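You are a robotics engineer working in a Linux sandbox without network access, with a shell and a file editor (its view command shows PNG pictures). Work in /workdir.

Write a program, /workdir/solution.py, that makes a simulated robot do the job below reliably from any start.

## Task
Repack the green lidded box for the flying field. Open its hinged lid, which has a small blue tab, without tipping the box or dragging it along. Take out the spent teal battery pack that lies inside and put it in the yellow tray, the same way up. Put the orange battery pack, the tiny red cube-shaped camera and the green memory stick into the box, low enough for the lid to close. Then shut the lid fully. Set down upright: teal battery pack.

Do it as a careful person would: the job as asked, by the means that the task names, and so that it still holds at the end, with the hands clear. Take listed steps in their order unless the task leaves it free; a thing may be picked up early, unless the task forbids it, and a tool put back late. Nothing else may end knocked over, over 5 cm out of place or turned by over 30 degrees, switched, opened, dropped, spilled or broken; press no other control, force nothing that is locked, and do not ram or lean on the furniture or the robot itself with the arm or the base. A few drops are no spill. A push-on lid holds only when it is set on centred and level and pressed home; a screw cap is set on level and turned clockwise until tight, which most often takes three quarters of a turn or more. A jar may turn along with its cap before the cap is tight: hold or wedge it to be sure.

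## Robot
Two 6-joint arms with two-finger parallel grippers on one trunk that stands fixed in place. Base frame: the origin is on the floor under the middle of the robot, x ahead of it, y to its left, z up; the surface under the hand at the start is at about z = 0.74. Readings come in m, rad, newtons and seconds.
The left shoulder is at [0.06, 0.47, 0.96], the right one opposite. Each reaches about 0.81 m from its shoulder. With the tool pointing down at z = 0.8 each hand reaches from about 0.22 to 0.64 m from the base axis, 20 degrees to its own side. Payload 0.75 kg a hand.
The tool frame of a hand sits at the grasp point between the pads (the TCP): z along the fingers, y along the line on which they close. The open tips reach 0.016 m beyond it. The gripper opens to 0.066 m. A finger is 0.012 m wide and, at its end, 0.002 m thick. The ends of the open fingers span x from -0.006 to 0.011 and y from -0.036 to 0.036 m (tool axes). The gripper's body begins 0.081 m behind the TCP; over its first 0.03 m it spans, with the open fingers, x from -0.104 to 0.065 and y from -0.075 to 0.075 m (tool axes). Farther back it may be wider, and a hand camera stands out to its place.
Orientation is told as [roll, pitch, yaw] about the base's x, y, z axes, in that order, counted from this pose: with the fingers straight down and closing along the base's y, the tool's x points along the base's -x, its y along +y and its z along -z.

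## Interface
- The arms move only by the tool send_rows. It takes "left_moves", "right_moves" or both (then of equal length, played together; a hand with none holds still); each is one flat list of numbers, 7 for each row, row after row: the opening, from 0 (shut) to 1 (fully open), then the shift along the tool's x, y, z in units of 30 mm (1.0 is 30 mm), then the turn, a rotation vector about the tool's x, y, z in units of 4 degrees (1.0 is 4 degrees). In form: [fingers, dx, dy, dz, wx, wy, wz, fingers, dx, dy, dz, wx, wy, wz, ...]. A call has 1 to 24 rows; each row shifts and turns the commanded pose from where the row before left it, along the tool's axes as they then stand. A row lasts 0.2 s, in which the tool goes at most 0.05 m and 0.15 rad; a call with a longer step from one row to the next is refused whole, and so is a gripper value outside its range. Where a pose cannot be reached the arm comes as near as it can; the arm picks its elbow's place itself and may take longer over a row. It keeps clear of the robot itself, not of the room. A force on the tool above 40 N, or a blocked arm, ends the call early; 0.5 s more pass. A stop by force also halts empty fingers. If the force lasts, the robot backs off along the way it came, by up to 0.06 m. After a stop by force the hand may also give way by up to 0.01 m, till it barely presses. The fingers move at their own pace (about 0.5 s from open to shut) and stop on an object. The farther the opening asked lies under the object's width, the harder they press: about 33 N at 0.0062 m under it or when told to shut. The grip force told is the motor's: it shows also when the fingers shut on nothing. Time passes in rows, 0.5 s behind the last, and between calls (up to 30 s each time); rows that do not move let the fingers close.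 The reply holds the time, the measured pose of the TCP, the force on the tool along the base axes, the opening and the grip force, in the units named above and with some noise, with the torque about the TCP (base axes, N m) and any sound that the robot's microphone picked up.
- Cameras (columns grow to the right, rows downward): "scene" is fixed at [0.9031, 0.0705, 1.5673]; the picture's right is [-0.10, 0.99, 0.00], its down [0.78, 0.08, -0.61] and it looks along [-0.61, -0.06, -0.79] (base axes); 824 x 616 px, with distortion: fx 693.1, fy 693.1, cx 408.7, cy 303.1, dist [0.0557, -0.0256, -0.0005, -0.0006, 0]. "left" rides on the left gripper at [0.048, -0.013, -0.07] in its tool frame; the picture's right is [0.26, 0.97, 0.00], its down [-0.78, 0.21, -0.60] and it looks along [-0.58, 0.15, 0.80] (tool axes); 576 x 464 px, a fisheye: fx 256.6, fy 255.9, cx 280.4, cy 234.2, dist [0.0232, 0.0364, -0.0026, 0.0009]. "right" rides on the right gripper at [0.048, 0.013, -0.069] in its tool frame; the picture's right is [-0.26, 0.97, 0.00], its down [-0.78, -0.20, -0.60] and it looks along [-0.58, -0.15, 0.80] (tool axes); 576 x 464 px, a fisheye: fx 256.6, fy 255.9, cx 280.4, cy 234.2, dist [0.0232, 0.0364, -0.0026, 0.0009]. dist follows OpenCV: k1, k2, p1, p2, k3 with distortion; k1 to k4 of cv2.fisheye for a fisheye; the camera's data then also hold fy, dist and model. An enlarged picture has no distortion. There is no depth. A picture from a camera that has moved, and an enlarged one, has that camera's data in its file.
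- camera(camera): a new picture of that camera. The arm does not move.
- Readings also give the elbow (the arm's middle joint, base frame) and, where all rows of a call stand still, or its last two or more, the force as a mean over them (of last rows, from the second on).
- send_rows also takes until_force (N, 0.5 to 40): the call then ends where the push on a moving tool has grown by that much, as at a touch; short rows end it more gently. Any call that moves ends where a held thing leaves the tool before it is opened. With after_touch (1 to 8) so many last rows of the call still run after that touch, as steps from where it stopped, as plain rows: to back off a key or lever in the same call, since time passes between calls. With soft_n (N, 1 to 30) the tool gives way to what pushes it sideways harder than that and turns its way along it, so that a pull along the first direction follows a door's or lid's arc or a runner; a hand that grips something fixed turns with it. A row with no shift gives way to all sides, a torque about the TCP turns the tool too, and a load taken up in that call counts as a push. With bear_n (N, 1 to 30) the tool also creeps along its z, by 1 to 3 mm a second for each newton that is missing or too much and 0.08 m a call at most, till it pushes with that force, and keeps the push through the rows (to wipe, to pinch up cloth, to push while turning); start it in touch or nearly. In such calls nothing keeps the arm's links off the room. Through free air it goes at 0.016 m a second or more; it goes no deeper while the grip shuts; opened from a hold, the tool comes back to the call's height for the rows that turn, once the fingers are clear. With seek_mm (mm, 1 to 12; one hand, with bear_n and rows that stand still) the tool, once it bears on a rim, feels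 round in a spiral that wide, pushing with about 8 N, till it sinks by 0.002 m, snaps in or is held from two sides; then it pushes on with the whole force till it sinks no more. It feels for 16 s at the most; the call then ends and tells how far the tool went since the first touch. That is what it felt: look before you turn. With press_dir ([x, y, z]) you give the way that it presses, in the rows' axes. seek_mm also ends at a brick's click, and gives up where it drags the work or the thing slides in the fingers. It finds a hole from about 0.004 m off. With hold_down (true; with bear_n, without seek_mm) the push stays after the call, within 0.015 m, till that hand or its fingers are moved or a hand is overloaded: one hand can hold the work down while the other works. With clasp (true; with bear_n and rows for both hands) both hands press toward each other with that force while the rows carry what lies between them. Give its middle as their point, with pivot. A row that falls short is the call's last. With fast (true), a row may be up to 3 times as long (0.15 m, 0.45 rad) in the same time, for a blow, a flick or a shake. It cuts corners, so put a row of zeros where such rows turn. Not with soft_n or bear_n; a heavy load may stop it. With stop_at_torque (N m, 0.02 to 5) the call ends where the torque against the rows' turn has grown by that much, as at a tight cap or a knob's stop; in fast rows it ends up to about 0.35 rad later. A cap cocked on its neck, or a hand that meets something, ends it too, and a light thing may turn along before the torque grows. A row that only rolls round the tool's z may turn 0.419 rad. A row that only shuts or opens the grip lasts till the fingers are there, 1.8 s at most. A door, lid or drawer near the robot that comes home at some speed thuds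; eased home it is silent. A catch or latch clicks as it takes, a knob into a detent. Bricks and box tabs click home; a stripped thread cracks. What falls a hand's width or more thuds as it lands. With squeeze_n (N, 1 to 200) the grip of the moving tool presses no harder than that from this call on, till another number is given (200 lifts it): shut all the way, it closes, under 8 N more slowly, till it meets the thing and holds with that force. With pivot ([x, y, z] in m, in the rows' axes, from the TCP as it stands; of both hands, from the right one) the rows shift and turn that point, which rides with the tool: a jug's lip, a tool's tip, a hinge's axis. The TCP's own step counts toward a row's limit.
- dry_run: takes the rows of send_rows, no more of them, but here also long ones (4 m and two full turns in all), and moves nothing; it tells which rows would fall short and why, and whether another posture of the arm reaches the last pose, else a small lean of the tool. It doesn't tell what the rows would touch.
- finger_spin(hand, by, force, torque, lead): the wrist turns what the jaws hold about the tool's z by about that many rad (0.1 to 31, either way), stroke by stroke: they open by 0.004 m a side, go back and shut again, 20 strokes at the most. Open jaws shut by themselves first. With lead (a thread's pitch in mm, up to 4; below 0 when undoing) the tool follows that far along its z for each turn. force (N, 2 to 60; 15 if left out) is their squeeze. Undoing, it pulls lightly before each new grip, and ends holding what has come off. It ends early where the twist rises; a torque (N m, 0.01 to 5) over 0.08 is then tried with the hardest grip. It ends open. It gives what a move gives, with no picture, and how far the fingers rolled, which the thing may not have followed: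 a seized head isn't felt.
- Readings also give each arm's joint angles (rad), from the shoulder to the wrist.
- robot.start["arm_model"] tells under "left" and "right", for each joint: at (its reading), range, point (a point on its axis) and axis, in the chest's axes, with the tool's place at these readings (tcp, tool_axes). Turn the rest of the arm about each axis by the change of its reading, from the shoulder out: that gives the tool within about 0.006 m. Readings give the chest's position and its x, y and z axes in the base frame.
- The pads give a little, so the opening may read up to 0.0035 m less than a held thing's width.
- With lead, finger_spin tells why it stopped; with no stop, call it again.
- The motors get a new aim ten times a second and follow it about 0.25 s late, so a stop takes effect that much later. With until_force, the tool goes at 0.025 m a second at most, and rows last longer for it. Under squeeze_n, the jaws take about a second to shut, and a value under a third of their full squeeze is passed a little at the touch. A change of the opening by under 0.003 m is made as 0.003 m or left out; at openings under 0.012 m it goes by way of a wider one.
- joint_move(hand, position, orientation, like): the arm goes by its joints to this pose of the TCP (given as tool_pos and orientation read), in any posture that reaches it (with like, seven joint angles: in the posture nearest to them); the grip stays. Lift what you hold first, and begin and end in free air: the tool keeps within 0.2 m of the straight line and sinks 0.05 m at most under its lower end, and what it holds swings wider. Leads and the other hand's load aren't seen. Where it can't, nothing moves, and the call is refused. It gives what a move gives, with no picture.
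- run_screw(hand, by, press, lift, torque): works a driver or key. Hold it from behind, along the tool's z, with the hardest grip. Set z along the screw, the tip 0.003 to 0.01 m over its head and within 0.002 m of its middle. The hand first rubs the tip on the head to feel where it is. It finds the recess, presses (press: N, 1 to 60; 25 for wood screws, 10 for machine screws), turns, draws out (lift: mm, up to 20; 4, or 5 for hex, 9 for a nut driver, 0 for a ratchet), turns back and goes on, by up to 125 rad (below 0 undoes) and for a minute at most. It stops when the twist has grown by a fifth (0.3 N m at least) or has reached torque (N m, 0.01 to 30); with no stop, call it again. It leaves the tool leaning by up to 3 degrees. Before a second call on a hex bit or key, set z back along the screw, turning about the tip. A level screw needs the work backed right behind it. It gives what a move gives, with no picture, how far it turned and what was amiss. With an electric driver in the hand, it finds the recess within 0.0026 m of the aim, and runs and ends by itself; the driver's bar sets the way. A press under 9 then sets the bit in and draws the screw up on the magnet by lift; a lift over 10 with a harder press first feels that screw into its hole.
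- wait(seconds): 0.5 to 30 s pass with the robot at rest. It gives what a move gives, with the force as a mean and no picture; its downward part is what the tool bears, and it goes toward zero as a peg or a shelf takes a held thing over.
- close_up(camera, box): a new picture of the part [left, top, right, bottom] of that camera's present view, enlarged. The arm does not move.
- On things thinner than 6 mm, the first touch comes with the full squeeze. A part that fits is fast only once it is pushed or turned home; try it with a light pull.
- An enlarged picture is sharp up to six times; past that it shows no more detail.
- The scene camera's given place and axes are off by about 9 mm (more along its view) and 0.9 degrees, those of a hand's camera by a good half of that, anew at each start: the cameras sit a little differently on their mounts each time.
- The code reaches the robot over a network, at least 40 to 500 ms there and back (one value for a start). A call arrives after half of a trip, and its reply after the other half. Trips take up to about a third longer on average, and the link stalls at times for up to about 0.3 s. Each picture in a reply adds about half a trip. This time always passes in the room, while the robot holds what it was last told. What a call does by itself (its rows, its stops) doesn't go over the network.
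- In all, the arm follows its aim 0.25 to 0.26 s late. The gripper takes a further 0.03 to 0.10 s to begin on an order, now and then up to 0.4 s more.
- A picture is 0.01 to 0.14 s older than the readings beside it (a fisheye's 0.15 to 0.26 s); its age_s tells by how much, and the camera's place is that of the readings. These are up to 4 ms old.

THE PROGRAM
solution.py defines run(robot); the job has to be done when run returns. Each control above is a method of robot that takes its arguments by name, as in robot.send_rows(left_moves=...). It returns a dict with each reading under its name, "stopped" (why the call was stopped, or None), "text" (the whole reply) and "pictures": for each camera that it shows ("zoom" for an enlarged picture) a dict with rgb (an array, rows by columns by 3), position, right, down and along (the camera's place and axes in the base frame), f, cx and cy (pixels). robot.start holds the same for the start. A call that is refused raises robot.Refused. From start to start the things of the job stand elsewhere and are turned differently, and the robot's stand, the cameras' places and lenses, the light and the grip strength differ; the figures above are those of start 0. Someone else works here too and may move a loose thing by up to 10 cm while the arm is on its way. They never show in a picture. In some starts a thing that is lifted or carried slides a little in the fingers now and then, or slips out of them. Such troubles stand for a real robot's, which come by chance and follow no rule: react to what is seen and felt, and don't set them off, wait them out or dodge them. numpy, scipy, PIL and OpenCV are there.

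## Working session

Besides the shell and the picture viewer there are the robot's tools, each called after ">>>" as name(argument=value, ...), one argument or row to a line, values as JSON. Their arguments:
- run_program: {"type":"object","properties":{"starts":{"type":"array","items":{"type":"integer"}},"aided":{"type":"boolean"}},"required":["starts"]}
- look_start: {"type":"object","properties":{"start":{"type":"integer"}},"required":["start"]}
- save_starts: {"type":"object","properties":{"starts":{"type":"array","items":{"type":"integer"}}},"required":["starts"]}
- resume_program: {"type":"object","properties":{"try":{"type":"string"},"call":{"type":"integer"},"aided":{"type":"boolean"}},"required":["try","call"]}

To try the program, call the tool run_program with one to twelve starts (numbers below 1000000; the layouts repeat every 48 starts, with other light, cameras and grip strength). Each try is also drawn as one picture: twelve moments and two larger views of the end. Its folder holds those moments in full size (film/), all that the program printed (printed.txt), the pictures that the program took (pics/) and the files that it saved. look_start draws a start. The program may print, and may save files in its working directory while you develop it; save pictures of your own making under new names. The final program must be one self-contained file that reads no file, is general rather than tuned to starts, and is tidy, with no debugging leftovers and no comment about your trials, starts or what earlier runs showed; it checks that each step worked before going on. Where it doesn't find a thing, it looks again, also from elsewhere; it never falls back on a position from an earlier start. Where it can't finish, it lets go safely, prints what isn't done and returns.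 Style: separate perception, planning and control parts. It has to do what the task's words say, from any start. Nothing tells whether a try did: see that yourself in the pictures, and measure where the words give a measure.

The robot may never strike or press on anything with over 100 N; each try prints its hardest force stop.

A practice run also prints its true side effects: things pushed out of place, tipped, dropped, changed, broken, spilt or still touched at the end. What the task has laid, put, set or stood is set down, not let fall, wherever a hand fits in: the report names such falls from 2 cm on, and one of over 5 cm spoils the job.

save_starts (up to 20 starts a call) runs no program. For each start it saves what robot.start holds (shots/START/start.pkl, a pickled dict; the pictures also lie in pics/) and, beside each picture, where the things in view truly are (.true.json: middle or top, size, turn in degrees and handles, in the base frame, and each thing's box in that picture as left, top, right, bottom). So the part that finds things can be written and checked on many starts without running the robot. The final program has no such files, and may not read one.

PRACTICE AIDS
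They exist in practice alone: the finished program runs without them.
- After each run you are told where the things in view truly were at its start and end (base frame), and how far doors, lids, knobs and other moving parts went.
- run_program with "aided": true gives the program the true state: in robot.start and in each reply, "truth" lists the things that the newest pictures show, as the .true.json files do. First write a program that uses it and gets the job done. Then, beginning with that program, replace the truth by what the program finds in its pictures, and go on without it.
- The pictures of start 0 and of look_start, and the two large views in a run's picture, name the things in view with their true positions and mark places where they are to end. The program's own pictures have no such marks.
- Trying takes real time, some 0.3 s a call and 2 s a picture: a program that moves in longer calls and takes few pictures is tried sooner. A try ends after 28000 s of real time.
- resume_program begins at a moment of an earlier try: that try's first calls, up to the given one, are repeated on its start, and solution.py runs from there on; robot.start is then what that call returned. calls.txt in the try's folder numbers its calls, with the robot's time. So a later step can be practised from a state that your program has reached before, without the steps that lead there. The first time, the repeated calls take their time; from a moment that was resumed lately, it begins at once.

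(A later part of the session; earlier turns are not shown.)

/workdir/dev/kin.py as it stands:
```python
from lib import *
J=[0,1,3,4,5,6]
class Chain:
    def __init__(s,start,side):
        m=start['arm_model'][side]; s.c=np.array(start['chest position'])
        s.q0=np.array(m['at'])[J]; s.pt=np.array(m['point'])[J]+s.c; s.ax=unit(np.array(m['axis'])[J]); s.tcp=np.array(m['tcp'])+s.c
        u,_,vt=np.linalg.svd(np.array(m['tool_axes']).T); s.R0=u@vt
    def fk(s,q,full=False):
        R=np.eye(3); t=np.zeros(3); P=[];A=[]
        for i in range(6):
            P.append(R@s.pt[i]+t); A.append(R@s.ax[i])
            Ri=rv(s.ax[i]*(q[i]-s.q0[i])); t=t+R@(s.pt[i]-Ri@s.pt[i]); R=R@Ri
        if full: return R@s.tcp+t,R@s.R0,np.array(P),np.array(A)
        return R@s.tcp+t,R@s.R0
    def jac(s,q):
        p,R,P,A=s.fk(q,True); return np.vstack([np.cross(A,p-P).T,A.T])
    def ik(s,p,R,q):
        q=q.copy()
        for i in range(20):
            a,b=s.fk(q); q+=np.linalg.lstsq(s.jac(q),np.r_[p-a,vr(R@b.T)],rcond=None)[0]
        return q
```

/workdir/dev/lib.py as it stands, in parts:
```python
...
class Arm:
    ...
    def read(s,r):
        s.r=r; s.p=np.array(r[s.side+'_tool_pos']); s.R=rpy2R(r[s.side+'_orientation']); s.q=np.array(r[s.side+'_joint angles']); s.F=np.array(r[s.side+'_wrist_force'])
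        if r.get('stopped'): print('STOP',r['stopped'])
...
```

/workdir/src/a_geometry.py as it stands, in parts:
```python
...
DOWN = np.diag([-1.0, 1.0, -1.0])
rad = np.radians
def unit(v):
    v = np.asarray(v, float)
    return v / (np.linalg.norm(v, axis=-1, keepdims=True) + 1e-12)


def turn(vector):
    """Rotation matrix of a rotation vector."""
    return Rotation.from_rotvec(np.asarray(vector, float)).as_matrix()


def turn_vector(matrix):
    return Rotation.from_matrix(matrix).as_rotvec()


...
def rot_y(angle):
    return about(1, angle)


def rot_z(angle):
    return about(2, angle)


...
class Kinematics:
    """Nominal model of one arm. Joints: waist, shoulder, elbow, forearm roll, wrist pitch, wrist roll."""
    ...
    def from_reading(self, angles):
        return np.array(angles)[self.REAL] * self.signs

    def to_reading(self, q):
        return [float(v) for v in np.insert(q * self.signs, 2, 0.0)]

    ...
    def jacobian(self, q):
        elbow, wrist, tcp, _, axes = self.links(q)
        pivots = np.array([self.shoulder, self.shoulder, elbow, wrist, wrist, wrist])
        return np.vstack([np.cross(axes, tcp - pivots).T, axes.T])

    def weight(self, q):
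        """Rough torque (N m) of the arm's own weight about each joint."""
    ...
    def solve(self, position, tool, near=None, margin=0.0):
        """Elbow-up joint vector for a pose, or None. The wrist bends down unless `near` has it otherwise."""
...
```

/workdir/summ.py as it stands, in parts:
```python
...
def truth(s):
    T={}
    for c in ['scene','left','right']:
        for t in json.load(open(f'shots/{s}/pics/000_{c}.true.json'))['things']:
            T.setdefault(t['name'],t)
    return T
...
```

```bash
cd /workdir; cat > dev/hyst3.py <<'E'
exec(open('/workdir/src/a_geometry.py').read())
import pickle
np.set_printoptions(suppress=True,linewidth=200,precision=2)
for s in [0,13,6]:
    st,log=pickle.load(open(f'runs/018_start{s}/log.pkl','rb'))
    for row,sd in enumerate(['right','left']):
        k=Kinematics(st,sd); C=np.array([l[0][sd] for l in log]); Q=np.array([k.from_reading(l[1][sd+'_joint angles']) for l in log])
        Q=np.array([k.solve(np.array(l[1][sd+'_tool_pos']),Rotation.from_euler('xyz',l[1][sd+'_orientation']).as_matrix()@DOWN,near=q) for l,q in zip(log,Q)])
        T=np.array([k.jacobian(q).T@np.r_[l[1][sd+'_wrist_force'],l[1][sd+'_torque']] for l,q in zip(log,Q)]); g=k.weight(Q); e=Q-C
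        out=''
        for j in range(6):
            A=np.c_[e[:,j],np.ones(len(e))] if j not in(1,3) else np.c_[e[:,j],np.ones(len(e)),g[:,j]]
            c=np.linalg.lstsq(A,T[:,j],rcond=None)[0]; out+=f' | {c} r{(T[:,j]-A@c).std():.2f} sd{T[:,j].std():.2f}'
        print(s,sd,out)
E
python dev/hyst3.py; cat dev/kp.py | head -30; cat runs/017_start0/calls.txt | head -20; ls runs/017_start0
```

```text
0 right  | [56.62  0.06] r0.69 sd0.71 | [10.3   0.99 -0.09] r1.88 sd1.89 | [493.34  -2.97] r1.78 sd4.46 | [0.75 0.04 0.1 ] r0.33 sd0.33 | [51.12 -0.18] r2.80 sd2.81 | [0.85 0.  ] r0.05 sd0.05
0 left  | [54.45 -0.07] r0.85 sd0.86 | [31.87  0.4  -0.03] r2.21 sd2.29 | [435.27  -2.48] r2.48 sd4.28 | [10.39 -0.02  0.28] r0.30 sd0.31 | [43.9   0.24] r3.04 sd3.05 | [0.68 0.  ] r0.06 sd0.06
13 right  | [63.11 -0.03] r0.73 sd0.75 | [29.95  0.59 -0.09] r1.35 sd1.45 | [351.69  -2.11] r2.46 sd3.53 | [14.68 -0.02 -0.03] r0.24 sd0.25 | [62.49 -0.23] r2.44 sd2.46 | [1.07 0.  ] r0.06 sd0.06
13 left  | [78.48 -0.01] r0.72 sd0.75 | [37.77  0.36 -0.06] r2.12 sd2.21 | [270.69  -1.6 ] r3.13 sd3.94 | [6.52 0.01 0.1 ] r0.27 sd0.27 | [-38.38   0.23] r2.79 sd2.80 | [ 1.15 -0.  ] r0.07 sd0.07
6 right  | [84.23 -0.01] r0.69 sd0.74 | [29.71  0.12 -0.01] r1.50 sd1.57 | [398.92  -2.18] r2.27 sd3.67 | [ 9.84  0.01 -0.06] r0.26 sd0.26 | [85.45 -0.26] r2.48 sd2.52 | [0.58 0.  ] r0.06 sd0.06
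6 left  | [144.58  -0.04] r0.76 sd0.85 | [26.72  0.23 -0.  ] r2.04 sd2.09 | [288.35  -0.71] r3.21 sd4.09 | [15.28  0.02 -0.01] r0.28 sd0.29 | [66.68  0.1 ] r3.01 sd3.04 | [3.46 0.  ] r0.06 sd0.07
from kin import *
np.set_printoptions(suppress=True,linewidth=200,precision=2)
for s in [0,6,13]:
  L=pickle.load(open(f'../runs/005_start{s}/log.pkl','rb'))
  for sd in ['right','left']:
    ch=Chain(L['start'],sd); E=[];Tq=[]
    for e in L['log']:
        if e['side']!=sd: continue
        q=np.array(e['r'][sd+'_joint angles'])[J]
        p=np.array(e['r'][sd+'_tool_pos']);R=rpy2R(e['r'][sd+'_orientation'])
        d=ch.ik(p,R,q)-ch.ik(e['pc'],e['Rc'],q)
        t=ch.jac(q).T@np.r_[e['r'][sd+'_wrist_force'],e['r'][sd+'_torque']]
        E.append(d);Tq.append(t)
    E=np.array(E);Tq=np.array(Tq)
    print(s,sd,[tuple(np.round(np.polyfit(E[:,i],Tq[:,i],1),2).tolist()) for i in range(6)])
    print('   tau range',Tq.min(0),Tq.max(0),' e range',E.min(0)*1000,E.max(0)*1000)
1 3.2 s send_rows
2 4.6 s send_rows
3 5.5 s send_rows
4 7.2 s send_rows
5 8.8 s send_rows
6 10.3 s send_rows
7 11.9 s send_rows
8 13.4 s send_rows
9 15.2 s send_rows
10 17.2 s send_rows
11 18.6 s send_rows
12 19.6 s send_rows
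13 21.1 s send_rows
14 22.6 s send_rows
15 24.2 s send_rows
16 25.7 s send_rows
17 28.1 s send_rows
18 29.8 s send_rows
19 31.2 s send_rows
20 32.4 s send_rows
calls.txt
film
film.png
pics
printed.txt
solution.py
```

```bash
cd /workdir; cat > dev/hyst4.py <<'E'
exec(open('/workdir/src/a_geometry.py').read())
import pickle
from scipy.optimize import least_squares
np.set_printoptions(suppress=True,linewidth=200,precision=2)
for s in [0,13,6]:
    st,log=pickle.load(open(f'runs/018_start{s}/log.pkl','rb'))
    for row,sd in enumerate(['right','left']):
        k=Kinematics(st,sd); C=np.array([l[0][sd] for l in log]); Q=np.array([k.from_reading(l[1][sd+'_joint angles']) for l in log])
        Q=np.array([k.solve(np.array(l[1][sd+'_tool_pos']),Rotation.from_euler('xyz',l[1][sd+'_orientation']).as_matrix()@DOWN,near=q) for l,q in zip(log,Q)])
        g=k.weight(Q); Js=np.array([k.jacobian(q) for q in Q])
        def res(x):
            c=x[:6]*g; h=x[6:12]+np.r_[0,x[12],x[13],0,0,0]*abs(g)
            P=np.clip(Q[:-1],(C+(c-h)/1e3)[1:],(C+(c+h)/1e3)[1:]); return (Q[1:]-P)*1e3
        x=least_squares(lambda x:np.r_[res(x).ravel(),x[13]*50,x[0]],np.r_[0,3,1.5,17,14,0,3,11,6,3,3,3,1.1,0]).x; r=res(x)
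        cart=np.einsum('nij,nj->ni',Js[1:],r)
        print(s,sd,x[1:5],x[6:13],'res',r.std(0),'cart',cart.std(0))
print(np.corrcoef(r.T))
E
python dev/hyst4.py
```

```text
0 right [ 3.19  1.67 13.25  8.35] [2.83 9.17 8.05 2.71 3.66 3.19 1.37] res [1.48 1.88 2.92 3.2  3.33 4.3 ] cart [0.63 0.48 0.81 2.19 3.27 2.61]
0 left [ 3.19  1.47 25.7   6.45] [2.78 6.74 7.62 3.14 4.04 2.2  1.82] res [1.32 2.55 4.46 3.77 3.8  4.08] cart [0.6  0.58 1.16 2.66 3.43 2.63]
13 right [ 3.18  1.46 16.16 11.32] [ 2.1  12.1   6.15  2.7   2.78  2.99  1.13] res [2.19 2.13 4.65 3.1  3.96 5.04] cart [0.81 0.79 1.38 2.41 3.16 3.12]
13 left [ 3.09  1.76 19.65  5.1 ] [ 1.98 11.61  6.64  2.63  2.48  3.53  0.96] res [1.63 3.01 6.32 3.16 4.82 3.79] cart [0.67 0.73 1.7  2.69 3.26 2.7 ]
6 right [ 3.16  1.57 20.47 10.97] [ 2.87 12.15  6.14  3.47  3.38  3.39  1.03] res [1.54 2.4  4.06 3.27 3.66 4.69] cart [0.67 0.63 1.07 2.56 3.04 3.  ]
6 left [ 3.32  0.98 19.8   9.94] [ 2.38 13.03  7.87  3.17  4.05  4.15  0.97] res [1.42 2.67 5.34 3.35 3.96 3.56] cart [0.72 0.67 1.5  2.48 3.2  2.3 ]
[[ 1.   -0.02 -0.03 -0.5   0.12  0.52]
 [-0.02  1.   -0.61  0.02  0.49 -0.09]
 [-0.03 -0.61  1.   -0.17 -0.78  0.22]
 [-0.5   0.02 -0.17  1.    0.06 -0.7 ]
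 [ 0.12  0.49 -0.78  0.06  1.   -0.05]
 [ 0.52 -0.09  0.22 -0.7  -0.05  1.  ]]
```

```bash
cd /workdir; cat summ.py | head -20; python - <<'E'
import json,numpy as np
from summ import truth
rows=[]
for s in range(48):
    T=truth(s); b=T['battery safe']['centre']
    rows.append((np.hypot(b[0]-0.04-0.06,b[1]+0.08-0.47),np.hypot(b[0]-0.06,b[1]-0.08+0.47),s,b[0],b[1]))
for r in sorted(rows): print('%.3f %.3f s%d (%.2f,%.2f)'%r,end=' | ')
E
```

```text
import json,pickle,numpy as np
def truth(s):
    T={}
    for c in ['scene','left','right']:
        for t in json.load(open(f'shots/{s}/pics/000_{c}.true.json'))['things']:
            T.setdefault(t['name'],t)
    return T
if __name__=='__main__':
  sizes=set(); names=set()
  for s in range(48):
    T=truth(s)
    o=f'{s:2d} '
    for n,k in [('battery safe','B'),('yellow reject tray','T'),('battery pack','P'),('mini camera','C'),('memory stick','S'),('paper cup','cup'),('capacitor','cap')]:
        t=T.get(n)
        o+= f"{k}({t['centre'][0]:.2f},{t['centre'][1]:.2f}"+(f",{t['yaw']:.0f}) " if len(k)==1 else ') ') if t else f'{k}:- '
    for n,t in T.items():
        sizes.add((n,tuple(t.get('size',[])),tuple(t.get('foot_top_z',[]))))
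    print(o)
  for x in sorted(sizes): print(x)
0.470 0.623 s1 (0.46,0.09) | 0.474 0.618 s9 (0.46,0.08) | 0.476 0.616 s36 (0.46,0.08) | 0.506 0.661 s18 (0.51,0.09) | 0.511 0.654 s39 (0.51,0.09) | 0.522 0.467 s3 (0.38,-0.05) | 0.535 0.627 s30 (0.51,0.05) | 0.545 0.546 s14 (0.46,-0.02) | 0.549 0.501 s15 (0.43,-0.05) | 0.553 0.608 s22 (0.51,0.02) | 0.555 0.584 s6 (0.49,0.00) | 0.557 0.535 s33 (0.46,-0.04) | 0.557 0.586 s7 (0.50,0.00) | 0.558 0.603 s2 (0.51,0.01) | 0.561 0.532 s45 (0.46,-0.04) | 0.571 0.601 s35 (0.52,0.00) | 0.572 0.530 s34 (0.47,-0.05) | 0.576 0.606 s4 (0.52,0.00) | 0.578 0.517 s38 (0.46,-0.06) | 0.579 0.583 s12 (0.51,-0.02) | 0.586 0.463 s43 (0.42,-0.10) | 0.590 0.507 s47 (0.46,-0.08) | 0.591 0.622 s0 (0.54,0.00) | 0.593 0.624 s27 (0.55,0.00) | 0.597 0.558 s19 (0.50,-0.05) | 0.598 0.501 s42 (0.46,-0.09) | 0.600 0.565 s13 (0.51,-0.05) | 0.601 0.564 s29 (0.51,-0.05) | 0.608 0.571 s21 (0.52,-0.05) | 0.608 0.640 s23 (0.57,0.00) | 0.610 0.574 s26 (0.52,-0.05) | 0.620 0.586 s41 (0.54,-0.05) | 0.622 0.588 s11 (0.54,-0.05) | 0.624 0.515 s20 (0.49,-0.10) | 0.624 0.591 s8 (0.54,-0.05) | 0.632 0.599 s46 (0.55,-0.05) | 0.635 0.417 s40 (0.41,-0.16) | 0.637 0.537 s32 (0.51,-0.10) | 0.637 0.536 s5 (0.51,-0.10) | 0.638 0.606 s10 (0.56,-0.05) | 0.649 0.619 s16 (0.58,-0.05) | 0.663 0.635 s25 (0.60,-0.05) | 0.664 0.568 s31 (0.55,-0.10) | 0.668 0.641 s37 (0.60,-0.05) | 0.671 0.643 s17 (0.61,-0.05) | 0.687 0.596 s24 (0.58,-0.10) | 0.695 0.607 s28 (0.59,-0.10) | 0.703 0.496 s44 (0.51,-0.18) | 
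```

```bash
cd /workdir; cat >> src/a_geometry.py <<'E'


def frame(z_axis, y_hint):
    """Tool axes with the given z and a y as near to the hint as can be."""
    z = unit(z_axis)
    y = unit(y_hint - z * (z @ y_hint))
    return np.column_stack([np.cross(y, z), y, z])
E
cat > src/d_control.py <<'E'


# ----------------------------------------------------------------------------
# Control
# ----------------------------------------------------------------------------

OPEN_WIDTH = 0.066
ROW_SHIFT, ROW_TURN = 0.03, rad(4)


class Arm:
    """One arm: what it reads, what it is told, and what is known of the errors between the two and the truth."""

    SAG = np.array([0, 3.18, 1.5, 19, 9, 0]) * 1e-3
    PLAY = np.array([2.5, 11, 7, 3, 3.4, 3.2]) * 1e-3
    PLAY_BY_WEIGHT = np.array([0, 1.2, 0, 0, 0, 0]) * 1e-3
    STIFFNESS = np.array([190.0, 265.0, 265.0, 45.0, 45.0, 20.0])

    def __init__(self, start, side):
        self.side = side
        self.kin = Kinematics(start, side)
        self.offset, self.flex, self.shift = np.zeros(6), np.zeros(6), np.zeros(3)
        self.read(start)
        self.opening = self.width
        self.forget_command()

    def read(self, reply):
        """Take the joints from the readings, sharpened by the steadier reading of the tool's pose."""
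        q = self.kin.from_reading(reply[self.side + "_joint angles"])
        position, tool = self.kin.pose(q)
        told = Rotation.from_euler("xyz", reply[self.side + "_orientation"]).as_matrix() @ DOWN
        miss = np.r_[reply[self.side + "_tool_pos"] - position, turn_vector(told @ tool.T)]
        jac = self.kin.jacobian(q)
        self.q = q + jac.T @ np.linalg.solve(jac @ jac.T + np.diag([0.01] * 3 + [0.1] * 3), miss)
        self.force = np.array(reply[self.side + "_wrist_force"])
        self.width = reply[self.side + "_width"]
        self.grip_force = reply[self.side + "_grip_force"]

    def forget_command(self):
        """After a stop the robot takes the pose that it has reached as its command."""
        self.aim, self.goal = self.q.copy(), self.q.copy()
        self.way, self.trim, self.load = np.zeros((3, 6))

    def true_joints(self, q):
        return q + self.offset + self.flex * self.kin.weight(q)

    def pose(self, q=None):
        """True position and axes of the tool at these (or the present) joint readings."""
        position, tool = self.kin.pose(self.true_joints(self.q if q is None else q))
        return position + self.shift, tool

    def point(self, local, q=None):
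        position, tool = self.pose(q)
        return position + tool @ local

    def solve(self, position, tool, near=None, margin=0.03):
        """Joint readings at which the tool truly has this pose, or None."""
        q = self.kin.solve(position - self.shift, tool, near, margin)
        return None if q is None else q - self.offset - self.flex * self.kin.weight(q)

    def line(self, position, tool=None, step=0.02, since=None):
        """Joint path on which the tool goes straight to a pose, or None if the arm cannot follow."""
        q = self.goal if since is None else since
        begin, axes = self.pose(q)
        swing = np.zeros(3) if tool is None else turn_vector(tool @ axes.T)
        count = int(max(np.linalg.norm(position - begin), 0.2 * np.linalg.norm(swing)) / step - 1e-6) + 1
        path = []
        for share in np.arange(1, count + 1) / count:
            q = self.solve(begin + share * (position - begin), turn(share * swing) @ axes, q)
            if q is None:
                return None
            path.append(q)
        return path

    def torques(self, force, local=np.zeros(3)):
        """Joint torques with which a point of the tool pushes on something with this force."""
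        return self.kin.jacobian(self.q).T @ np.r_[force, np.cross(self.pose()[1] @ local, force)]

    def aim_for(self, q, load=None):
        """The command that brings the joints to q against sag and friction, there to exert these torques."""
        load = self.load if load is None else load
        change = q - self.goal + (load - self.load) / self.STIFFNESS
        self.way = np.where(abs(change) > 3e-4, np.sign(change), self.way)
        self.goal, self.load = q, load
        weight = self.kin.weight(q)
        friction = self.way * (self.PLAY + self.PLAY_BY_WEIGHT * abs(weight))
        return q - self.SAG * weight + friction + load / self.STIFFNESS + self.trim

    def rows_needed(self, begin, end):
        (p0, p1), (r0, r1) = self.kin.pose(np.array([begin, end]))
        return int(max(np.linalg.norm(p1 - p0) / 0.045, np.linalg.norm(turn_vector(r1 @ r0.T)) / 0.135)) + 1

    def row(self, aim, opening):
        (p0, p1), (r0, r1) = self.kin.pose(np.array([self.aim, aim]))
        self.aim = aim
        share = np.clip(opening / OPEN_WIDTH, 0, 1)
        return [float(v) for v in (share, *(r0.T @ (p1 - p0) / ROW_SHIFT), *(turn_vector(r0.T @ r1) / ROW_TURN))]


class Rig:
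    """Both arms and the link to the robot."""

    def __init__(self, robot):
        self.robot = robot
        self.left, self.right = self.arms = [Arm(robot.start, side) for side in ("left", "right")]
        self.reply = robot.start

    def take(self, reply):
        self.reply = reply
        for arm in self.arms:
            arm.read(reply)
            if reply["stopped"]:
                arm.forget_command()
        return not reply["stopped"]

    def play(self, steps, **options):
        """Play {arm: [(joints, opening, load), ...]}, a step a row; False if the robot stopped early."""
        rows = {arm: [] for arm in steps}
        for index in range(max(len(s) for s in steps.values())):
            moves = {}
            for arm, path in steps.items():
                q, opening, load = path[min(index, len(path) - 1)]
                moves[arm] = (arm.aim, arm.aim_for(q, load))
                arm.opening = arm.opening if opening is None else opening
            count = max(arm.rows_needed(*move) for arm, move in moves.items())
            for arm, (begin, end) in moves.items():
                rows[arm] += [arm.row(aim, arm.opening) for aim in np.linspace(begin, end, count + 1)[1:]]
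        for first in range(0, len(next(iter(rows.values()))), 24):
            moves = {arm.side + "_moves": sum(r[first:first + 24], []) for arm, r in rows.items()}
            if not self.take(self.robot.send_rows(**moves, **options)):
                return False
        return True

    def follow(self, arm, path, opening=None, **options):
        return self.play({arm: [(q, opening, None) for q in path]}, **options)

    def jump(self, arm, q):
        """Let the robot bring the arm to q by its joints; this also fixes its command."""
        position, tool = arm.kin.pose(q)
        orientation = Rotation.from_matrix(tool @ DOWN).as_euler("xyz")
        done = self.take(self.robot.joint_move(hand=arm.side, position=position.tolist(),
                                               orientation=orientation.tolist(), like=arm.kin.to_reading(q)))
        arm.forget_command()
        if done:
            arm.aim = q.copy()
        return done

    def settle(self, arm, tolerance=0.0012):
        """In free air, take out what the arm still lacks of its goal."""
        for _ in range(3):
            if np.linalg.norm(arm.pose()[0] - arm.pose(arm.goal)[0]) < tolerance:
                break
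            lack = arm.goal - arm.q
            arm.trim = np.clip(arm.trim + 0.8 * lack * (np.sign(lack) == arm.way), -0.03, 0.03)
            goal, arm.goal = arm.goal, arm.goal - lack * (abs(lack) > 0.002)
            if not self.follow(arm, [goal]):
                return False
        return True
E
cat > dev/ex.py <<'E'
import pickle
exec(open('/workdir/src/a_geometry.py').read()); exec(open('/workdir/src/d_control.py').read())
np.set_printoptions(suppress=True,linewidth=220,precision=1)
CAL=pickle.load(open('/workdir/dev/cal.pkl','rb'))
def setup(robot):
    b=np.array({t['name']:t for t in robot.start['truth']}['battery safe']['centre']); b[2]=0.74
    S={0.544:0}.get(round(b[0],3),13); g=Rig(robot)
    for a in g.arms:
        x=CAL[S,a.side]; a.offset=x[:6]*a.kin.signs; a.flex=x[12:18]; a.shift=x[18:21]
    def st(tag,pr=(0.004,0,.016),pl=(0.004,0,.016)):
        T={t['name']:t for t in g.reply['truth']}; B=T['battery safe']; r,l=g.right,g.left
        print(tag,'R',(r.point(np.array(pr))-b)*1000,r.force,'w%.1f g%.0f'%(r.width*1e3,r.grip_force),'L',(l.point(np.array(pl))-b)*1000,l.force,'box',(np.array(B['centre'])-b-[0,0,.035])*1000,B['yaw'],B['tilt'],'lid',T['battery safe lid']['now'],*[l for l in g.reply['text'].split('\n') if not l.startswith(('left','right','chest','t:'))])
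        return T
    def to(a,p,R,local=(0,0,0),jump=False,opening=None,step=0.02,settle=True):
        p=np.array(p,float)-R@np.array(local,float)
        if jump:
            q=a.solve(p,R); assert q is not None,('unreachable',a.side); g.jump(a,q)
        path=a.line(p,R,step); assert path is not None,('no line',a.side)
        g.follow(a,path,opening)
        if settle: g.settle(a)
    return b,g,st,to
E
cat > solution.py <<'E'
exec(open('/workdir/dev/ex.py').read())
def run(robot):
    b,g,st,to=setup(robot); r,l=g.right,g.left; log=[]
    for edge in (1,-1):
        loc=np.array([0.010 if edge>0 else -0.005,0,.016]); P={}
        for a,m in ((r,1),(l,-1)):
            t=rad(42 if edge>0 else 40); az=rad(20)
            z=np.array([np.sin(t)*np.sin(az),m*np.sin(t)*np.cos(az),-np.cos(t)]); R=frame(z,-edge*m*X*1.0)
            if R[2,0]*edge<0: R=R@rot_z(np.pi)
            P[a]=R; to(a,b+[-.02,-m*.12,.16],R,loc,jump=True,opening=0.0)
            to(a,b+[-.02,-m*.086,.05],R,loc)
        st('at',loc,loc)
        for a,m in ((r,1),(l,-1)): to(a,b+[-.02,-m*.080,.05],P[a],loc,settle=False,step=.003)
        st('touch',loc,loc)
        for N in (6,12,18,24):
            g.play({a:[(a.goal,None,a.torques(m*N*Y,loc))]*2 for a,m in ((r,1),(l,-1))}); st('N%d'%N,loc,loc)
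            log.append([(a.q,a.aim,a.force,a.way) for a in (r,l)])
        for k in range(4):
            g.play({a:[(q,None,None) for q in a.line(a.pose(a.goal)[0]+.004*Z,step=.002)] for a in (r,l)}); st('up',loc,loc)
        g.play({a:[(q,None,None) for q in a.line(a.pose(a.goal)[0]-.016*Z,step=.002)] for a in (r,l)}); st('down',loc,loc)
        g.play({a:[(a.goal,None,a.load*k) for k in (.6,.3,0)] for a in (r,l)}); st('free',loc,loc)
        for a,m in ((r,1),(l,-1)): to(a,b+[-.02,-m*.10,.05],P[a],loc,settle=False); to(a,b+[-.02,-m*.13,.2],P[a],loc,settle=False)
    pickle.dump(log,open('log.pkl','wb'))
E
```

```text
(no output)
```

>>> run_program(
  starts=[13],
  aided=true,
)

```text
start 13: the program ran to its end; ended at 98 s after 63 calls; force stops 0; side effects: none; picture: runs/019_start13/film.png
truly, at the start (base frame, m): battery safe lid middle [0.51, -0.049, 0.813], turned to -0.0 degrees (shut 0.0, open 115.0); yellow reject tray middle [0.463, -0.291, 0.75], turned 93.0 degrees; battery pack middle [0.319, -0.105, 0.759], turned -105.0 degrees; battery safe middle [0.51, -0.048, 0.775], turned 0.0 degrees; mini camera middle [0.34, 0.08, 0.749], turned -8.0 degrees; memory stick middle [0.345, -0.017, 0.744], turned -24.0 degrees; capacitor middle [0.329, 0.232, 0.751], turned 45.0 degrees; paper cup middle [0.451, 0.295, 0.786], turned 133.0 degrees; capacitor middle [0.387, 0.353, 0.751], turned 96.0 degrees
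truly, at the end (base frame, m): battery safe lid middle [0.502, -0.047, 0.813], turned to -0.0 degrees (shut 0.0, open 115.0); yellow reject tray middle [0.463, -0.291, 0.75], turned 93.0 degrees; battery pack middle [0.319, -0.105, 0.759], turned -105.0 degrees; battery safe middle [0.502, -0.046, 0.775], turned -4.0 degrees; mini camera middle [0.34, 0.08, 0.749], turned -8.0 degrees; memory stick middle [0.345, -0.017, 0.744], turned -24.0 degrees; paper cup middle [0.451, 0.295, 0.786], turned 133.0 degrees; capacitor middle [0.329, 0.232, 0.751], turned 45.0 degrees; wire reel middle [0.718, 0.131, 0.753], turned -49.0 degrees; capacitor middle [0.387, 0.353, 0.751], turned 96.0 degrees; half-built quadcopter middle [0.613, 0.384, 0.758], turned 63.0 degrees
truly, parts that move: battery safe lid turns from 0 (shut) to 115 (open) degrees: -0 at the start, -0 to -0 on the way, -0 at the end
9.4  54.2] [ -5.8 -22.1  -6.1] w0.0 g22 L [-12.9  81.8  53.7] [ 5.4 14.9 -6.9] box [-2.  1.  0.] -4.0 0 lid 0.0
N24 R [-22.7 -78.7  55.1] [  5.5 -22.1  -7.6] w0.0 g21 L [-11.5  82.4  54.6] [ 9.4 17.9 -8.7] box [-2.  2.  1.] -4.0 0 lid 0.0
up R [-26.9 -78.4  54. ] [ 11.7 -17.1 -11.9] w0.0 g21 L [-13.3  82.7  57.7] [15.7 11.5 -9.4] box [-3.  2.  0.] -4.0 0 lid 0.0
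up R [-29.5 -77.7  53.5] [  8.5 -18.5 -12.8] w0.0 g21 L [-13.1  82.7  60.8] [ 13.   15.2 -10.5] box [-3.  2.  0.] -5.0 0 lid 0.0
up R [-31.2 -77.1  53.5] [ 11.1 -16.8 -15.5] w0.0 g21 L [-14.5  83.4  63.3] [ 6.6 21.2 -9. ] box [-3.  3.  0.] -5.0 0 lid 0.0
up R [-33.3 -76.9  55.6] [  7.6 -17.  -15.8] w0.0 g21 L [-13.1  82.6  70.6] [18.5 11.4 -9.3] box [-5.  2.  2.] -7.0 1 lid 0.0
down R [-29.2 -74.2  49.5] [-17.7 -31.7   7.8] w0.0 g21 L [-3.1 84.3 68.8] [-4.5 32.7 14. ] box [1. 4. 0.] -9.0 0 lid -0.0
free R [-22.2 -81.3  44.2] [2.9 2.7 1.1] w0.0 g21 L [-4.1 82.5 68.9] [ 7.3  1.4 13.3] box [0. 1. 0.] -9.0 0 lid -0.0
at R [-22.4 -87.3  45.4] [-2.4 -0.8  3.9] w0.0 g21 L [-22.2  84.5  50.8] [-1.9 -0.4 -6.6] box [0. 1. 0.] -9.0 0 lid -0.0
touch R [-19.9 -80.5  49.1] [-9.5 -8.   5.5] w0.0 g21 L [-16.1  83.5  47.1] [-12.7  13.    4.8] box [1. 1. 0.] -9.0 0 lid -0.0
N6 R [-19.9 -79.   51.7] [-5.5 -9.4 -5.8] w0.0 g21 L [-14.9  83.2  48.5] [ 4.6  4.9 -7.8] box [-3.  2.  1.] -7.0 1 lid 0.0
N12 R [-19.6 -78.5  53.1] [ -2.5 -14.6  -7.3] w0.0 g21 L [-13.7  82.7  49.6] [ 10.5   7.3 -10.5] box [-4.  3.  2.] -6.0 1 lid 0.0
N18 R [-20.4 -76.6  55.2] [  3.  -16.8  -5.8] w0.0 g21 L [-12.5  83.2  50.4] [ 7.1 14.  -6.3] box [-6.  4.  2.] -5.0 2 lid -0.0
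N24 R [-21.9 -75.6  56.2] [  1.7 -22.9  -4.9] w0.0 g22 L [-10.7  83.8  51.7] [ 2.7 23.1 -7.1] box [-7.  5.  3.] -5.0 2 lid -0.0
up R [-23.  -75.7  56.8] [  2.  -20.1 -10. ] w0.0 g22 L [-8.9 83.3 54.3] [ 3.2 21.7 -9.8] box [-8.  5.  3.] -5.0 2 lid -0.0
up R [-23.8 -74.8  60.4] [  6.8 -19.2  -9.4] w0.0 g21 L [-9.1 83.6 56.5] [  4.6  21.6 -11.4] box [-9.  4.  5.] -5.0 4 lid 0.0
up R [-24.  -74.6  63.6] [  5.1 -19.2 -10.7] w0.0 g21 L [-9.3 83.8 60.2] [  5.4  20.7 -10.8] box [-9.  4.  6.] -5.0 5 lid 0.0
up R [-25.  -74.7  66.4] [  8.6 -17.4 -12.3] w0.0 g22 L [-9.5 84.  63.5] [  6.6  20.3 -11.9] box [-10.   3.   8.] -5.0 6 lid 0.0
down R [-23.3 -73.9  54.8] [ -6.6 -28.    8.3] w0.0 g21 L [-4.4 85.3 55.7] [ 0.6 28.3  7.2] box [-9.  7.  2.] -5.0 2 lid -0.0
free R [-20.3 -81.   46.8] [ 2.  -0.5  2.6] w0.0 g21 L [-15.   81.8  47.1] [ 2.2 -0.1  3.5] box [-8.  2.  0.] -4.0 0 lid -0.0
```

```bash
cd /workdir; head -8 runs/019_start13/printed.txt; ls runs/019_start13/film
```

```text
at R [-19.3 -85.6  52.5] [ 6.1  2.9 -5.7] w0.0 g21 L [-20.1  85.2  50. ] [10.7 -8.  -9.5] box [0. 0. 0.] 0.0 0 lid -0.0
touch R [-18.5 -81.9  49.9] [-10.1  -7.7   5.5] w0.0 g21 L [-17.   81.   50.5] [-10.4  12.1   5.8] box [0. 0. 0.] 0.0 0 lid -0.0
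N6 R [-18.5 -81.3  52.4] [  8.5  -3.4 -10.1] w0.0 g21 L [-15.7  81.2  51.8] [ 1.2  5.9 -6.6] box [0. 1. 0.] 0.0 0 lid -0.0
N12 R [-19.2 -80.8  53.8] [  7.1 -11.7  -7.3] w0.0 g20 L [-13.6  81.2  53.5] [ 9.3  6.9 -7.2] box [0. 1. 0.] -1.0 0 lid -0.0
N18 R [-23.2 -79.4  54.2] [ -5.8 -22.1  -6.1] w0.0 g22 L [-12.9  81.8  53.7] [ 5.4 14.9 -6.9] box [-2.  1.  0.] -4.0 0 lid 0.0
N24 R [-22.7 -78.7  55.1] [  5.5 -22.1  -7.6] w0.0 g21 L [-11.5  82.4  54.6] [ 9.4 17.9 -8.7] box [-2.  2.  1.] -4.0 0 lid 0.0
up R [-26.9 -78.4  54. ] [ 11.7 -17.1 -11.9] w0.0 g21 L [-13.3  82.7  57.7] [15.7 11.5 -9.4] box [-3.  2.  0.] -4.0 0 lid 0.0
up R [-29.5 -77.7  53.5] [  8.5 -18.5 -12.8] w0.0 g21 L [-13.1  82.7  60.8] [ 13.   15.2 -10.5] box [-3.  2.  0.] -5.0 0 lid 0.0
00_0s.png
01_12s.png
02_17s.png
03_29s.png
04_40s.png
05_45s.png
06_58s.png
07_64s.png
08_74s.png
09_85s.png
10_91s.png
11_98s.png
```

View /workdir/runs/019_start13/film.png

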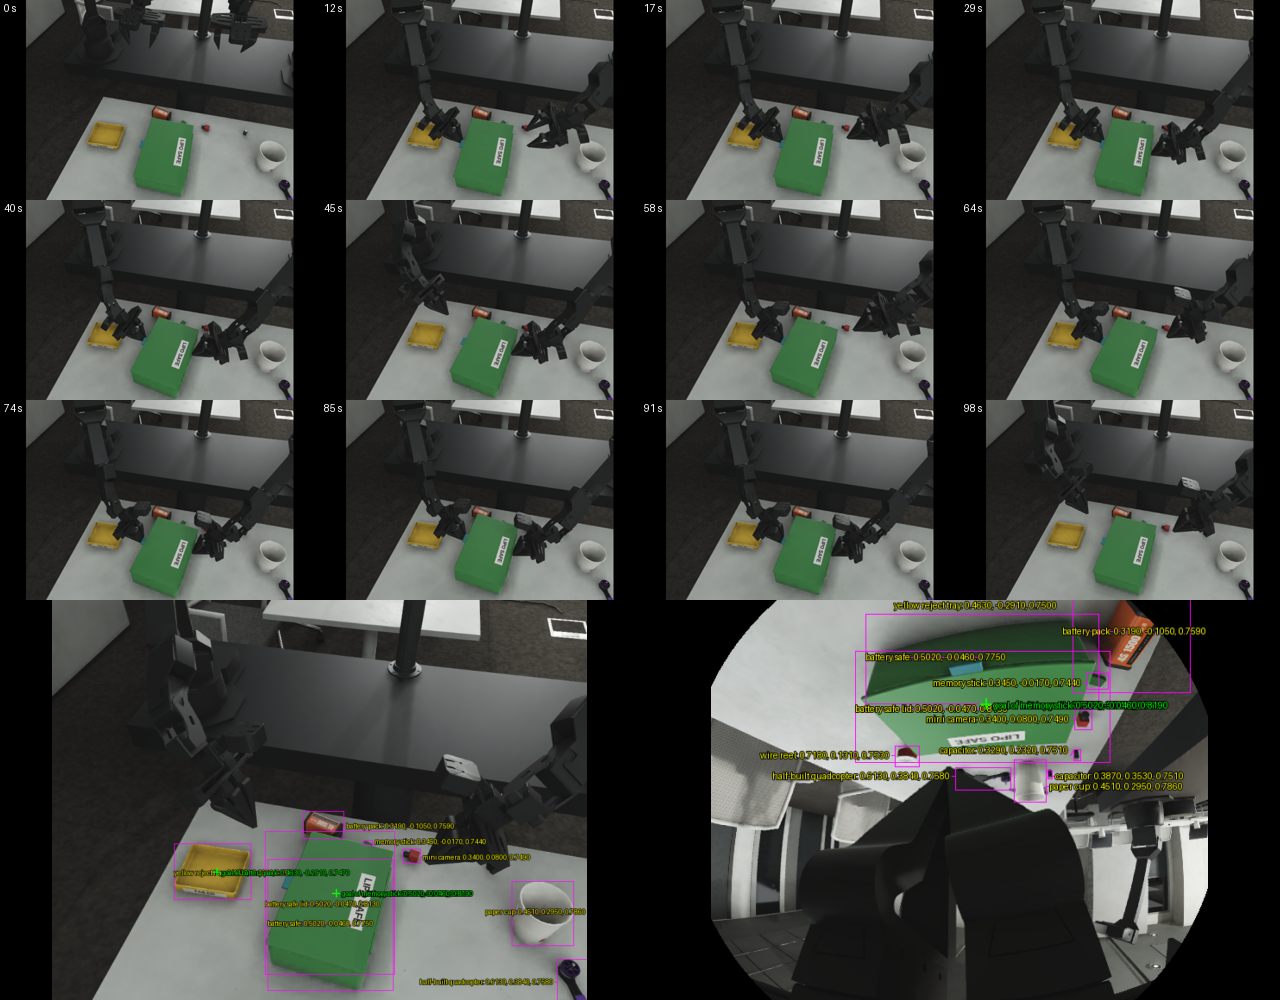

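```bash
cd /workdir; cat > dev/t.py <<'E'
exec(open('/workdir/dev/ex.py').read())
st=pickle.load(open('shots/13/start.pkl','rb')); log=pickle.load(open('runs/019_start13/log.pkl','rb'))
np.set_printoptions(precision=2)
for i,(side,m) in enumerate((('right',1),('left',-1))):
    a=Arm(st,side)
    for k,e in enumerate(log):
        q,aim,F,way=e[i]; a.q=q; w=a.kin.weight(q); loc=np.array([.01 if k<4 else -.005,0,.016])
        d=aim+a.SAG*w-way*(a.PLAY+a.PLAY_BY_WEIGHT*abs(w))-q
        print(side,k,'defl',d*1e3,'tau',a.torques(m*Y*6*(k%4+1),loc),way,F)
E
python dev/t.py
```

```text
right 0 defl [19.92  3.73 -4.88  8.4   7.28 -3.96] tau [ 2.65 -0.42 -0.96  0.3   0.7  -0.01] [ 1. -1. -1.  1.  1. -1.] [  8.5  -3.4 -10.1]
right 1 defl [ 35.51   3.94 -10.01   7.02  14.52   5.99] tau [ 5.3  -0.83 -1.91  0.6   1.39 -0.03] [ 1. -1. -1.  1.  1. -1.] [  7.1 -11.7  -7.3]
right 2 defl [ 50.34   2.07 -12.14  26.04   7.1   -9.18] tau [ 7.87 -1.23 -2.86  0.95  2.01 -0.04] [ 1. -1. -1.  1.  1. -1.] [ -5.8 -22.1  -6.1]
right 3 defl [ 63.16   1.43 -15.89  26.21  21.81  -1.38] tau [10.51 -1.63 -3.81  1.25  2.7  -0.05] [ 1. -1. -1.  1.  1. -1.] [  5.5 -22.1  -7.6]
right 4 defl [ 16.19  -1.15   0.66  11.04  -1.4  -19.3 ] tau [ 2.64 -0.44 -1.01  0.37  0.61 -0.01] [ 1. -1. -1.  1.  1.  1.] [-5.5 -9.4 -5.8]
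right 5 defl [ 30.45  -1.36  -0.98  21.22   8.49 -25.85] tau [ 5.28 -0.87 -2.01  0.75  1.2  -0.01] [ 1. -1. -1.  1.  1.  1.] [ -2.5 -14.6  -7.3]
right 6 defl [ 45.7   -2.47  -3.76  11.67   9.51 -17.4 ] tau [ 7.91 -1.28 -2.98  1.12  1.82 -0.02] [ 1. -1. -1.  1.  1.  1.] [  3.  -16.8  -5.8]
right 7 defl [ 59.5   -2.51  -8.47  15.55  14.51 -18.42] tau [10.51 -1.69 -3.97  1.5   2.4  -0.03] [ 1. -1. -1.  1.  1.  1.] [  1.7 -22.9  -4.9]
left 0 defl [-22.15  -4.84  -0.37  -9.32  -1.28  -4.08] tau [-2.55 -0.67 -1.34 -0.36  0.23  0.01] [-1. -1. -1. -1.  1.  1.] [ 1.2  5.9 -6.6]
left 1 defl [-38.24  -6.82  -4.02  -2.43   5.64 -15.98] tau [-5.12 -1.32 -2.65 -0.72  0.49  0.01] [-1. -1. -1. -1.  1.  1.] [ 9.3  6.9 -7.2]
left 2 defl [-53.46  -9.    -7.31 -17.43   9.71  -3.92] tau [-7.69 -1.98 -3.97 -1.08  0.71  0.02] [-1. -1. -1. -1.  1.  1.] [ 5.4 14.9 -6.9]
left 3 defl [-69.19 -10.78 -11.57 -21.52  15.41  -6.22] tau [-10.29  -2.62  -5.26  -1.43   0.98   0.02] [-1. -1. -1. -1.  1.  1.] [ 9.4 17.9 -8.7]
left 4 defl [-23.7   -2.95  -6.62  -7.02   1.98  -3.15] tau [-2.56 -0.69 -1.35 -0.41  0.07  0.  ] [-1. -1. -1. -1.  1. -1.] [ 4.6  4.9 -7.8]
left 5 defl [-38.37  -5.85  -9.23  -8.61   4.38  -5.08] tau [-5.13 -1.36 -2.69 -0.81  0.17  0.01] [-1. -1. -1. -1.  1. -1.] [ 10.5   7.3 -10.5]
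left 6 defl [-53.66  -7.74 -12.44 -20.84   5.84  -2.43] tau [-7.72 -2.03 -4.02 -1.21  0.25  0.01] [-1. -1. -1. -1.  1. -1.] [ 7.1 14.  -6.3]
left 7 defl [-70.23  -9.81 -15.01 -27.63   7.04  -0.9 ] tau [-10.34  -2.67  -5.33  -1.62   0.35   0.01] [-1. -1. -1. -1.  1. -1.] [ 2.7 23.1 -7.1]
```

```bash
cd /workdir; sed -i 's/STIFFNESS = np.array(.*/STIFFNESS = np.array([172.0, 320.0, 370.0, 62.0, 130.0, 30.0])/' src/d_control.py
cat > solution.py <<'E'
exec(open('/workdir/dev/ex.py').read())
def run(robot):
    b,g,st,to=setup(robot); r,l=g.right,g.left; log=[]
    t=rad(52); R=rot_y(rad(-8))@rot_z(rad(-3))@frame(np.array([0,np.sin(t),-np.cos(t)]),X)
    if R[2,0]>0: R=R@rot_z(np.pi)
    sg=np.sign(R[0,1]); B=np.array([-.006,-sg*.033,.016]); A=np.array([-.006,sg*.033,.016])
    t=rad(40); L=frame(np.array([0,-np.sin(t),-np.cos(t)]),X)
    if L[2,0]>0: L=L@rot_z(np.pi)
    M=np.array([-.006,0,.016])
    to(l,b+[-.055,.12,.16],L,M,jump=True,opening=0.066); to(l,b+[-.055,.086,.06],L,M)
    to(r,b+[-.066,-.12,.16],R,B,jump=True,opening=0.066); to(r,b+[-.066,-.105,.047],R,B,settle=False); to(r,b+[-.066,-.086,.047],R,B)
    st('at',B,M); st('  A',A,M)
    to(l,b+[-.055,.080,.06],L,M,settle=False,step=.003); to(r,b+[-.066,-.080,.047],R,B,settle=False,step=.003)
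    st('touch',B,M)
    for N in (8,16,24):
        g.play({a:[(a.goal,None,a.torques(m*N*Y,loc))]*2 for a,m,loc in ((r,1,B),(l,-1,M))}); st('N%d'%N,B,M)
    for k in range(14):
        pb=r.point(B,r.goal); R=rot_y(rad(-1.5))@r.pose(r.goal)[1]
        g.follow(r,r.line(pb-R@B,R,step=.002)); T=st('roll',B,M); print('     A',(r.point(A)-b)*1e3,'tq',np.array(g.reply['right_torque'])*10,'lag',(r.goal-r.q)*1e3)
        if T['battery safe lid']['now']>3 or T['battery safe']['tilt']>4: break
    robot.camera(camera='right')
    g.play({a:[(a.goal,None,a.load*k) for k in (.6,.3,0)] for a in (r,l)}); st('free',B,M)
    to(r,r.point(B)+[0,-.03,0],r.pose()[1],B,settle=False,step=.003); st('out',B,M)
E
```

```text
(no output)
```

>>> run_program(
  starts=[13],
  aided=true,
)

```text
start 13: the program crashed; ended at 44 s after 28 calls; force stops 0; side effects: battery safe is still touched; battery safe lid is still touched; picture: runs/020_start13/film.png
truly, at the start (base frame, m): battery safe lid middle [0.51, -0.049, 0.813], turned to -0.0 degrees (shut 0.0, open 115.0); yellow reject tray middle [0.463, -0.291, 0.75], turned 93.0 degrees; battery pack middle [0.319, -0.105, 0.759], turned -105.0 degrees; battery safe middle [0.51, -0.048, 0.775], turned 0.0 degrees; mini camera middle [0.34, 0.08, 0.749], turned -8.0 degrees; memory stick middle [0.345, -0.017, 0.744], turned -24.0 degrees; capacitor middle [0.329, 0.232, 0.751], turned 45.0 degrees; paper cup middle [0.451, 0.295, 0.786], turned 133.0 degrees; capacitor middle [0.387, 0.353, 0.751], turned 96.0 degrees
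truly, at the end (base frame, m): battery safe lid middle [0.503, -0.052, 0.818], turned to 0.1 degrees (shut 0.0, open 115.0); yellow reject tray middle [0.463, -0.291, 0.75], turned 93.0 degrees; battery pack middle [0.319, -0.105, 0.759], turned -105.0 degrees; battery safe middle [0.503, -0.05, 0.779], turned 0.0 degrees; mini camera middle [0.34, 0.08, 0.749], turned -8.0 degrees; memory stick middle [0.345, -0.017, 0.744], turned -24.0 degrees; capacitor middle [0.329, 0.232, 0.751], turned 45.0 degrees; paper cup middle [0.451, 0.295, 0.786], turned 133.0 degrees; wire reel middle [0.718, 0.131, 0.753], turned -49.0 degrees; capacitor middle [0.387, 0.353, 0.751], turned 96.0 degrees; half-built quadcopter middle [0.613, 0.384, 0.758], turned 63.0 degrees
truly, parts that move: battery safe lid turns from 0 (shut) to 115 (open) degrees: -0 at the start, -0 to 0.1 on the way, 0.1 at the end
 [ 15.8 -17.1 -13. ] w65.9 g0 L [-51.9  76.5  64.7] [ 4.7 18.6 -6.4] box [0. 0. 2.] -1.0 2 lid -0.0
     A [ -3.1 -82.6  55.9] tq [-1.9  0.6 12.2] lag [ -1.3 -12.5   6.8   9.6  -2.2  -3.4]
roll R [-67.4 -80.   41.3] [ 15.9 -16.9 -12.9] w66.1 g0 L [-51.9  75.7  65.7] [ 5.1 17.7 -5.8] box [0. 0. 3.] -1.0 2 lid 0.0
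     A [ -3.3 -83.   56.6] tq [-2.6  0.  10.6] lag [ -0.7 -14.5   6.6   7.   -2.   -4.6]
roll R [-67.6 -80.4  40.3] [ 17.8 -16.  -14.4] w66.1 g0 L [-51.8  75.5  66. ] [ 5.3 18.3 -5.8] box [ 0. -1.  3.] -1.0 2 lid 0.0
     A [ -3.9 -83.8  57.1] tq [-1.2  0.5 11. ] lag [ -1.2 -14.6   2.7  -0.5   1.8  -2.5]
roll R [-67.9 -80.6  39.2] [ 14.8 -16.  -15.4] w65.9 g0 L [-51.7  75.2  66.8] [ 5.2 17.7 -5.6] box [-1. -1.  3.] -1.0 2 lid 0.0
     A [ -4.6 -84.1  57.3] tq [-1.   0.2  9.8] lag [ -0.5 -17.7   3.7   1.5   0.7  -8.3]
roll R [-67.9 -81.   37.8] [ 15.2 -16.5 -15.1] w65.9 g0 L [-51.6  74.7  67.5] [ 5.8 17.8 -5.5] box [-2. -1.  3.] -1.0 2 lid 0.0
     A [ -5.  -84.7  57.3] tq [-0.9  0.9 10. ] lag [ -0.1 -20.6   4.2   1.3   2.   -9.9]
roll R [-68.4 -81.1  36.6] [ 16.4 -17.1 -17.6] w65.9 g0 L [-51.5  74.4  68.2] [ 5.7 16.3 -5. ] box [-4. -1.  4.] -1.0 3 lid 0.0
     A [ -5.9 -84.9  57.5] tq [-0.6  1.   9.4] lag [ -0.8 -22.4   3.   -1.7   3.6 -11.6]
roll R [-69.1 -81.1  35.1] [ 15.4 -17.  -18.2] w65.5 g0 L [-51.5  74.1  68.7] [ 6.5 17.  -5. ] box [-5. -2.  4.] -1.0 3 lid 0.1
     A [ -7.2 -84.9  57.5] tq [-0.2  1.3  8.5] lag [ -1.8 -24.8   2.3  -3.    4.8 -10.5]
roll R [-69.3 -81.3  34.3] [ 15.  -16.1 -19.2] w65.5 g0 L [-51.5  73.7  69.3] [ 7.1 14.9 -4.8] box [-6. -2.  4.] -1.0 3 lid 0.1
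     A [ -7.7 -85.3  57.7] tq [-0.5  1.5  7.9] lag [ -1.2 -27.    5.1   5.8   6.3 -26.8]
roll R [-69.7 -81.6  33.4] [ 15.5 -15.9 -21.3] w65.5 g0 L [-51.3  73.8  69.8] [ 6.3 16.4 -3.1] box [-7. -2.  4.] 0.0 3 lid 0.1
     A [ -8.7 -85.5  58.1] tq [-1.   0.9  6.5] lag [ -1.1 -28.2   6.   11.1   7.9 -33.1]
Traceback (most recent call last):
  File "solution.py", line 19, in run
    g.follow(r,r.line(pb-R@B,R,step=.002)); T=st('roll',B,M); print('     A',(r.point(A)-b)*1e3,'tq',np.array(g.reply['right_torque'])*10,'lag',(r.goal-r.q)*1e3)
    ~~~~~~~~^^^^^^^^^^^^^^^^^^^^^^^^^^^^^^
  File "<string>", line 135, in follow
TypeError: 'NoneType' object is not iterable
```

```bash
cd /workdir; head -16 runs/020_start13/printed.txt
```

```text
at R [-65.8 -86.5  45.8] [ 11.4   4.8 -11.3] w66.1 g0 L [-53.9  84.3  60.5] [-5.1  4.5  3.8] box [0. 0. 0.] 0.0 0 lid -0.0
  A R [ -0.5 -89.9  55. ] [ 11.4   4.8 -11.3] w66.1 g0 L [-53.9  84.3  60.5] [-5.1  4.5  3.8] box [0. 0. 0.] 0.0 0 lid -0.0
touch R [-64.9 -80.9  46.2] [-10.3  -6.8   6.6] w66.1 g0 L [-54.7  79.7  59.5] [-8.   7.6  4.4] box [0. 0. 0.] 0.0 0 lid -0.0
N8 R [-64.9 -79.6  47. ] [-1.4 -9.1 -8. ] w65.9 g0 L [-54.9  78.   60.5] [-0.7  8.3 -5.6] box [0. 1. 0.] 0.0 0 lid -0.0
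N16 R [-64.5 -79.4  47.8] [  6.  -12.9  -9.9] w65.9 g0 L [-53.2  77.8  61.2] [ 9.1  9.5 -6.8] box [0. 1. 0.] -1.0 0 lid -0.0
N24 R [-65.6 -78.9  49.4] [  4.7 -22.1  -9.3] w65.9 g0 L [-52.7  78.   61.6] [ 0.  22.2 -5.3] box [0. 1. 0.] -1.0 0 lid -0.0
roll R [-67.6 -79.4  45.4] [ 15.6 -17.8 -10.1] w65.9 g0 L [-52.4  77.3  63. ] [ 2.9 21.6 -6.8] box [0. 0. 1.] -1.0 1 lid -0.0
     A [ -2.5 -82.2  56.2] tq [-1.5  0.6 12.1] lag [-0.7 -5.9  3.5  4.1 -7.2  3.4]
roll R [-67.3 -79.7  42.5] [ 15.8 -16.9 -12.4] w65.9 g0 L [-51.9  77.1  63.8] [ 2.9 20.4 -7.5] box [0. 0. 1.] -1.0 1 lid -0.0
     A [ -2.6 -82.6  55.1] tq [-2.   0.8 12.4] lag [ -1.9 -10.4   3.4   0.2  -0.3   8.8]
roll R [-67.6 -79.8  42. ] [ 15.8 -17.1 -13. ] w65.9 g0 L [-51.9  76.5  64.7] [ 4.7 18.6 -6.4] box [0. 0. 2.] -1.0 2 lid -0.0
     A [ -3.1 -82.6  55.9] tq [-1.9  0.6 12.2] lag [ -1.3 -12.5   6.8   9.6  -2.2  -3.4]
roll R [-67.4 -80.   41.3] [ 15.9 -16.9 -12.9] w66.1 g0 L [-51.9  75.7  65.7] [ 5.1 17.7 -5.8] box [0. 0. 3.] -1.0 2 lid 0.0
     A [ -3.3 -83.   56.6] tq [-2.6  0.  10.6] lag [ -0.7 -14.5   6.6   7.   -2.   -4.6]
roll R [-67.6 -80.4  40.3] [ 17.8 -16.  -14.4] w66.1 g0 L [-51.8  75.5  66. ] [ 5.3 18.3 -5.8] box [ 0. -1.  3.] -1.0 2 lid 0.0
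     A [ -3.9 -83.8  57.1] tq [-1.2  0.5 11. ] lag [ -1.2 -14.6   2.7  -0.5   1.8  -2.5]
```

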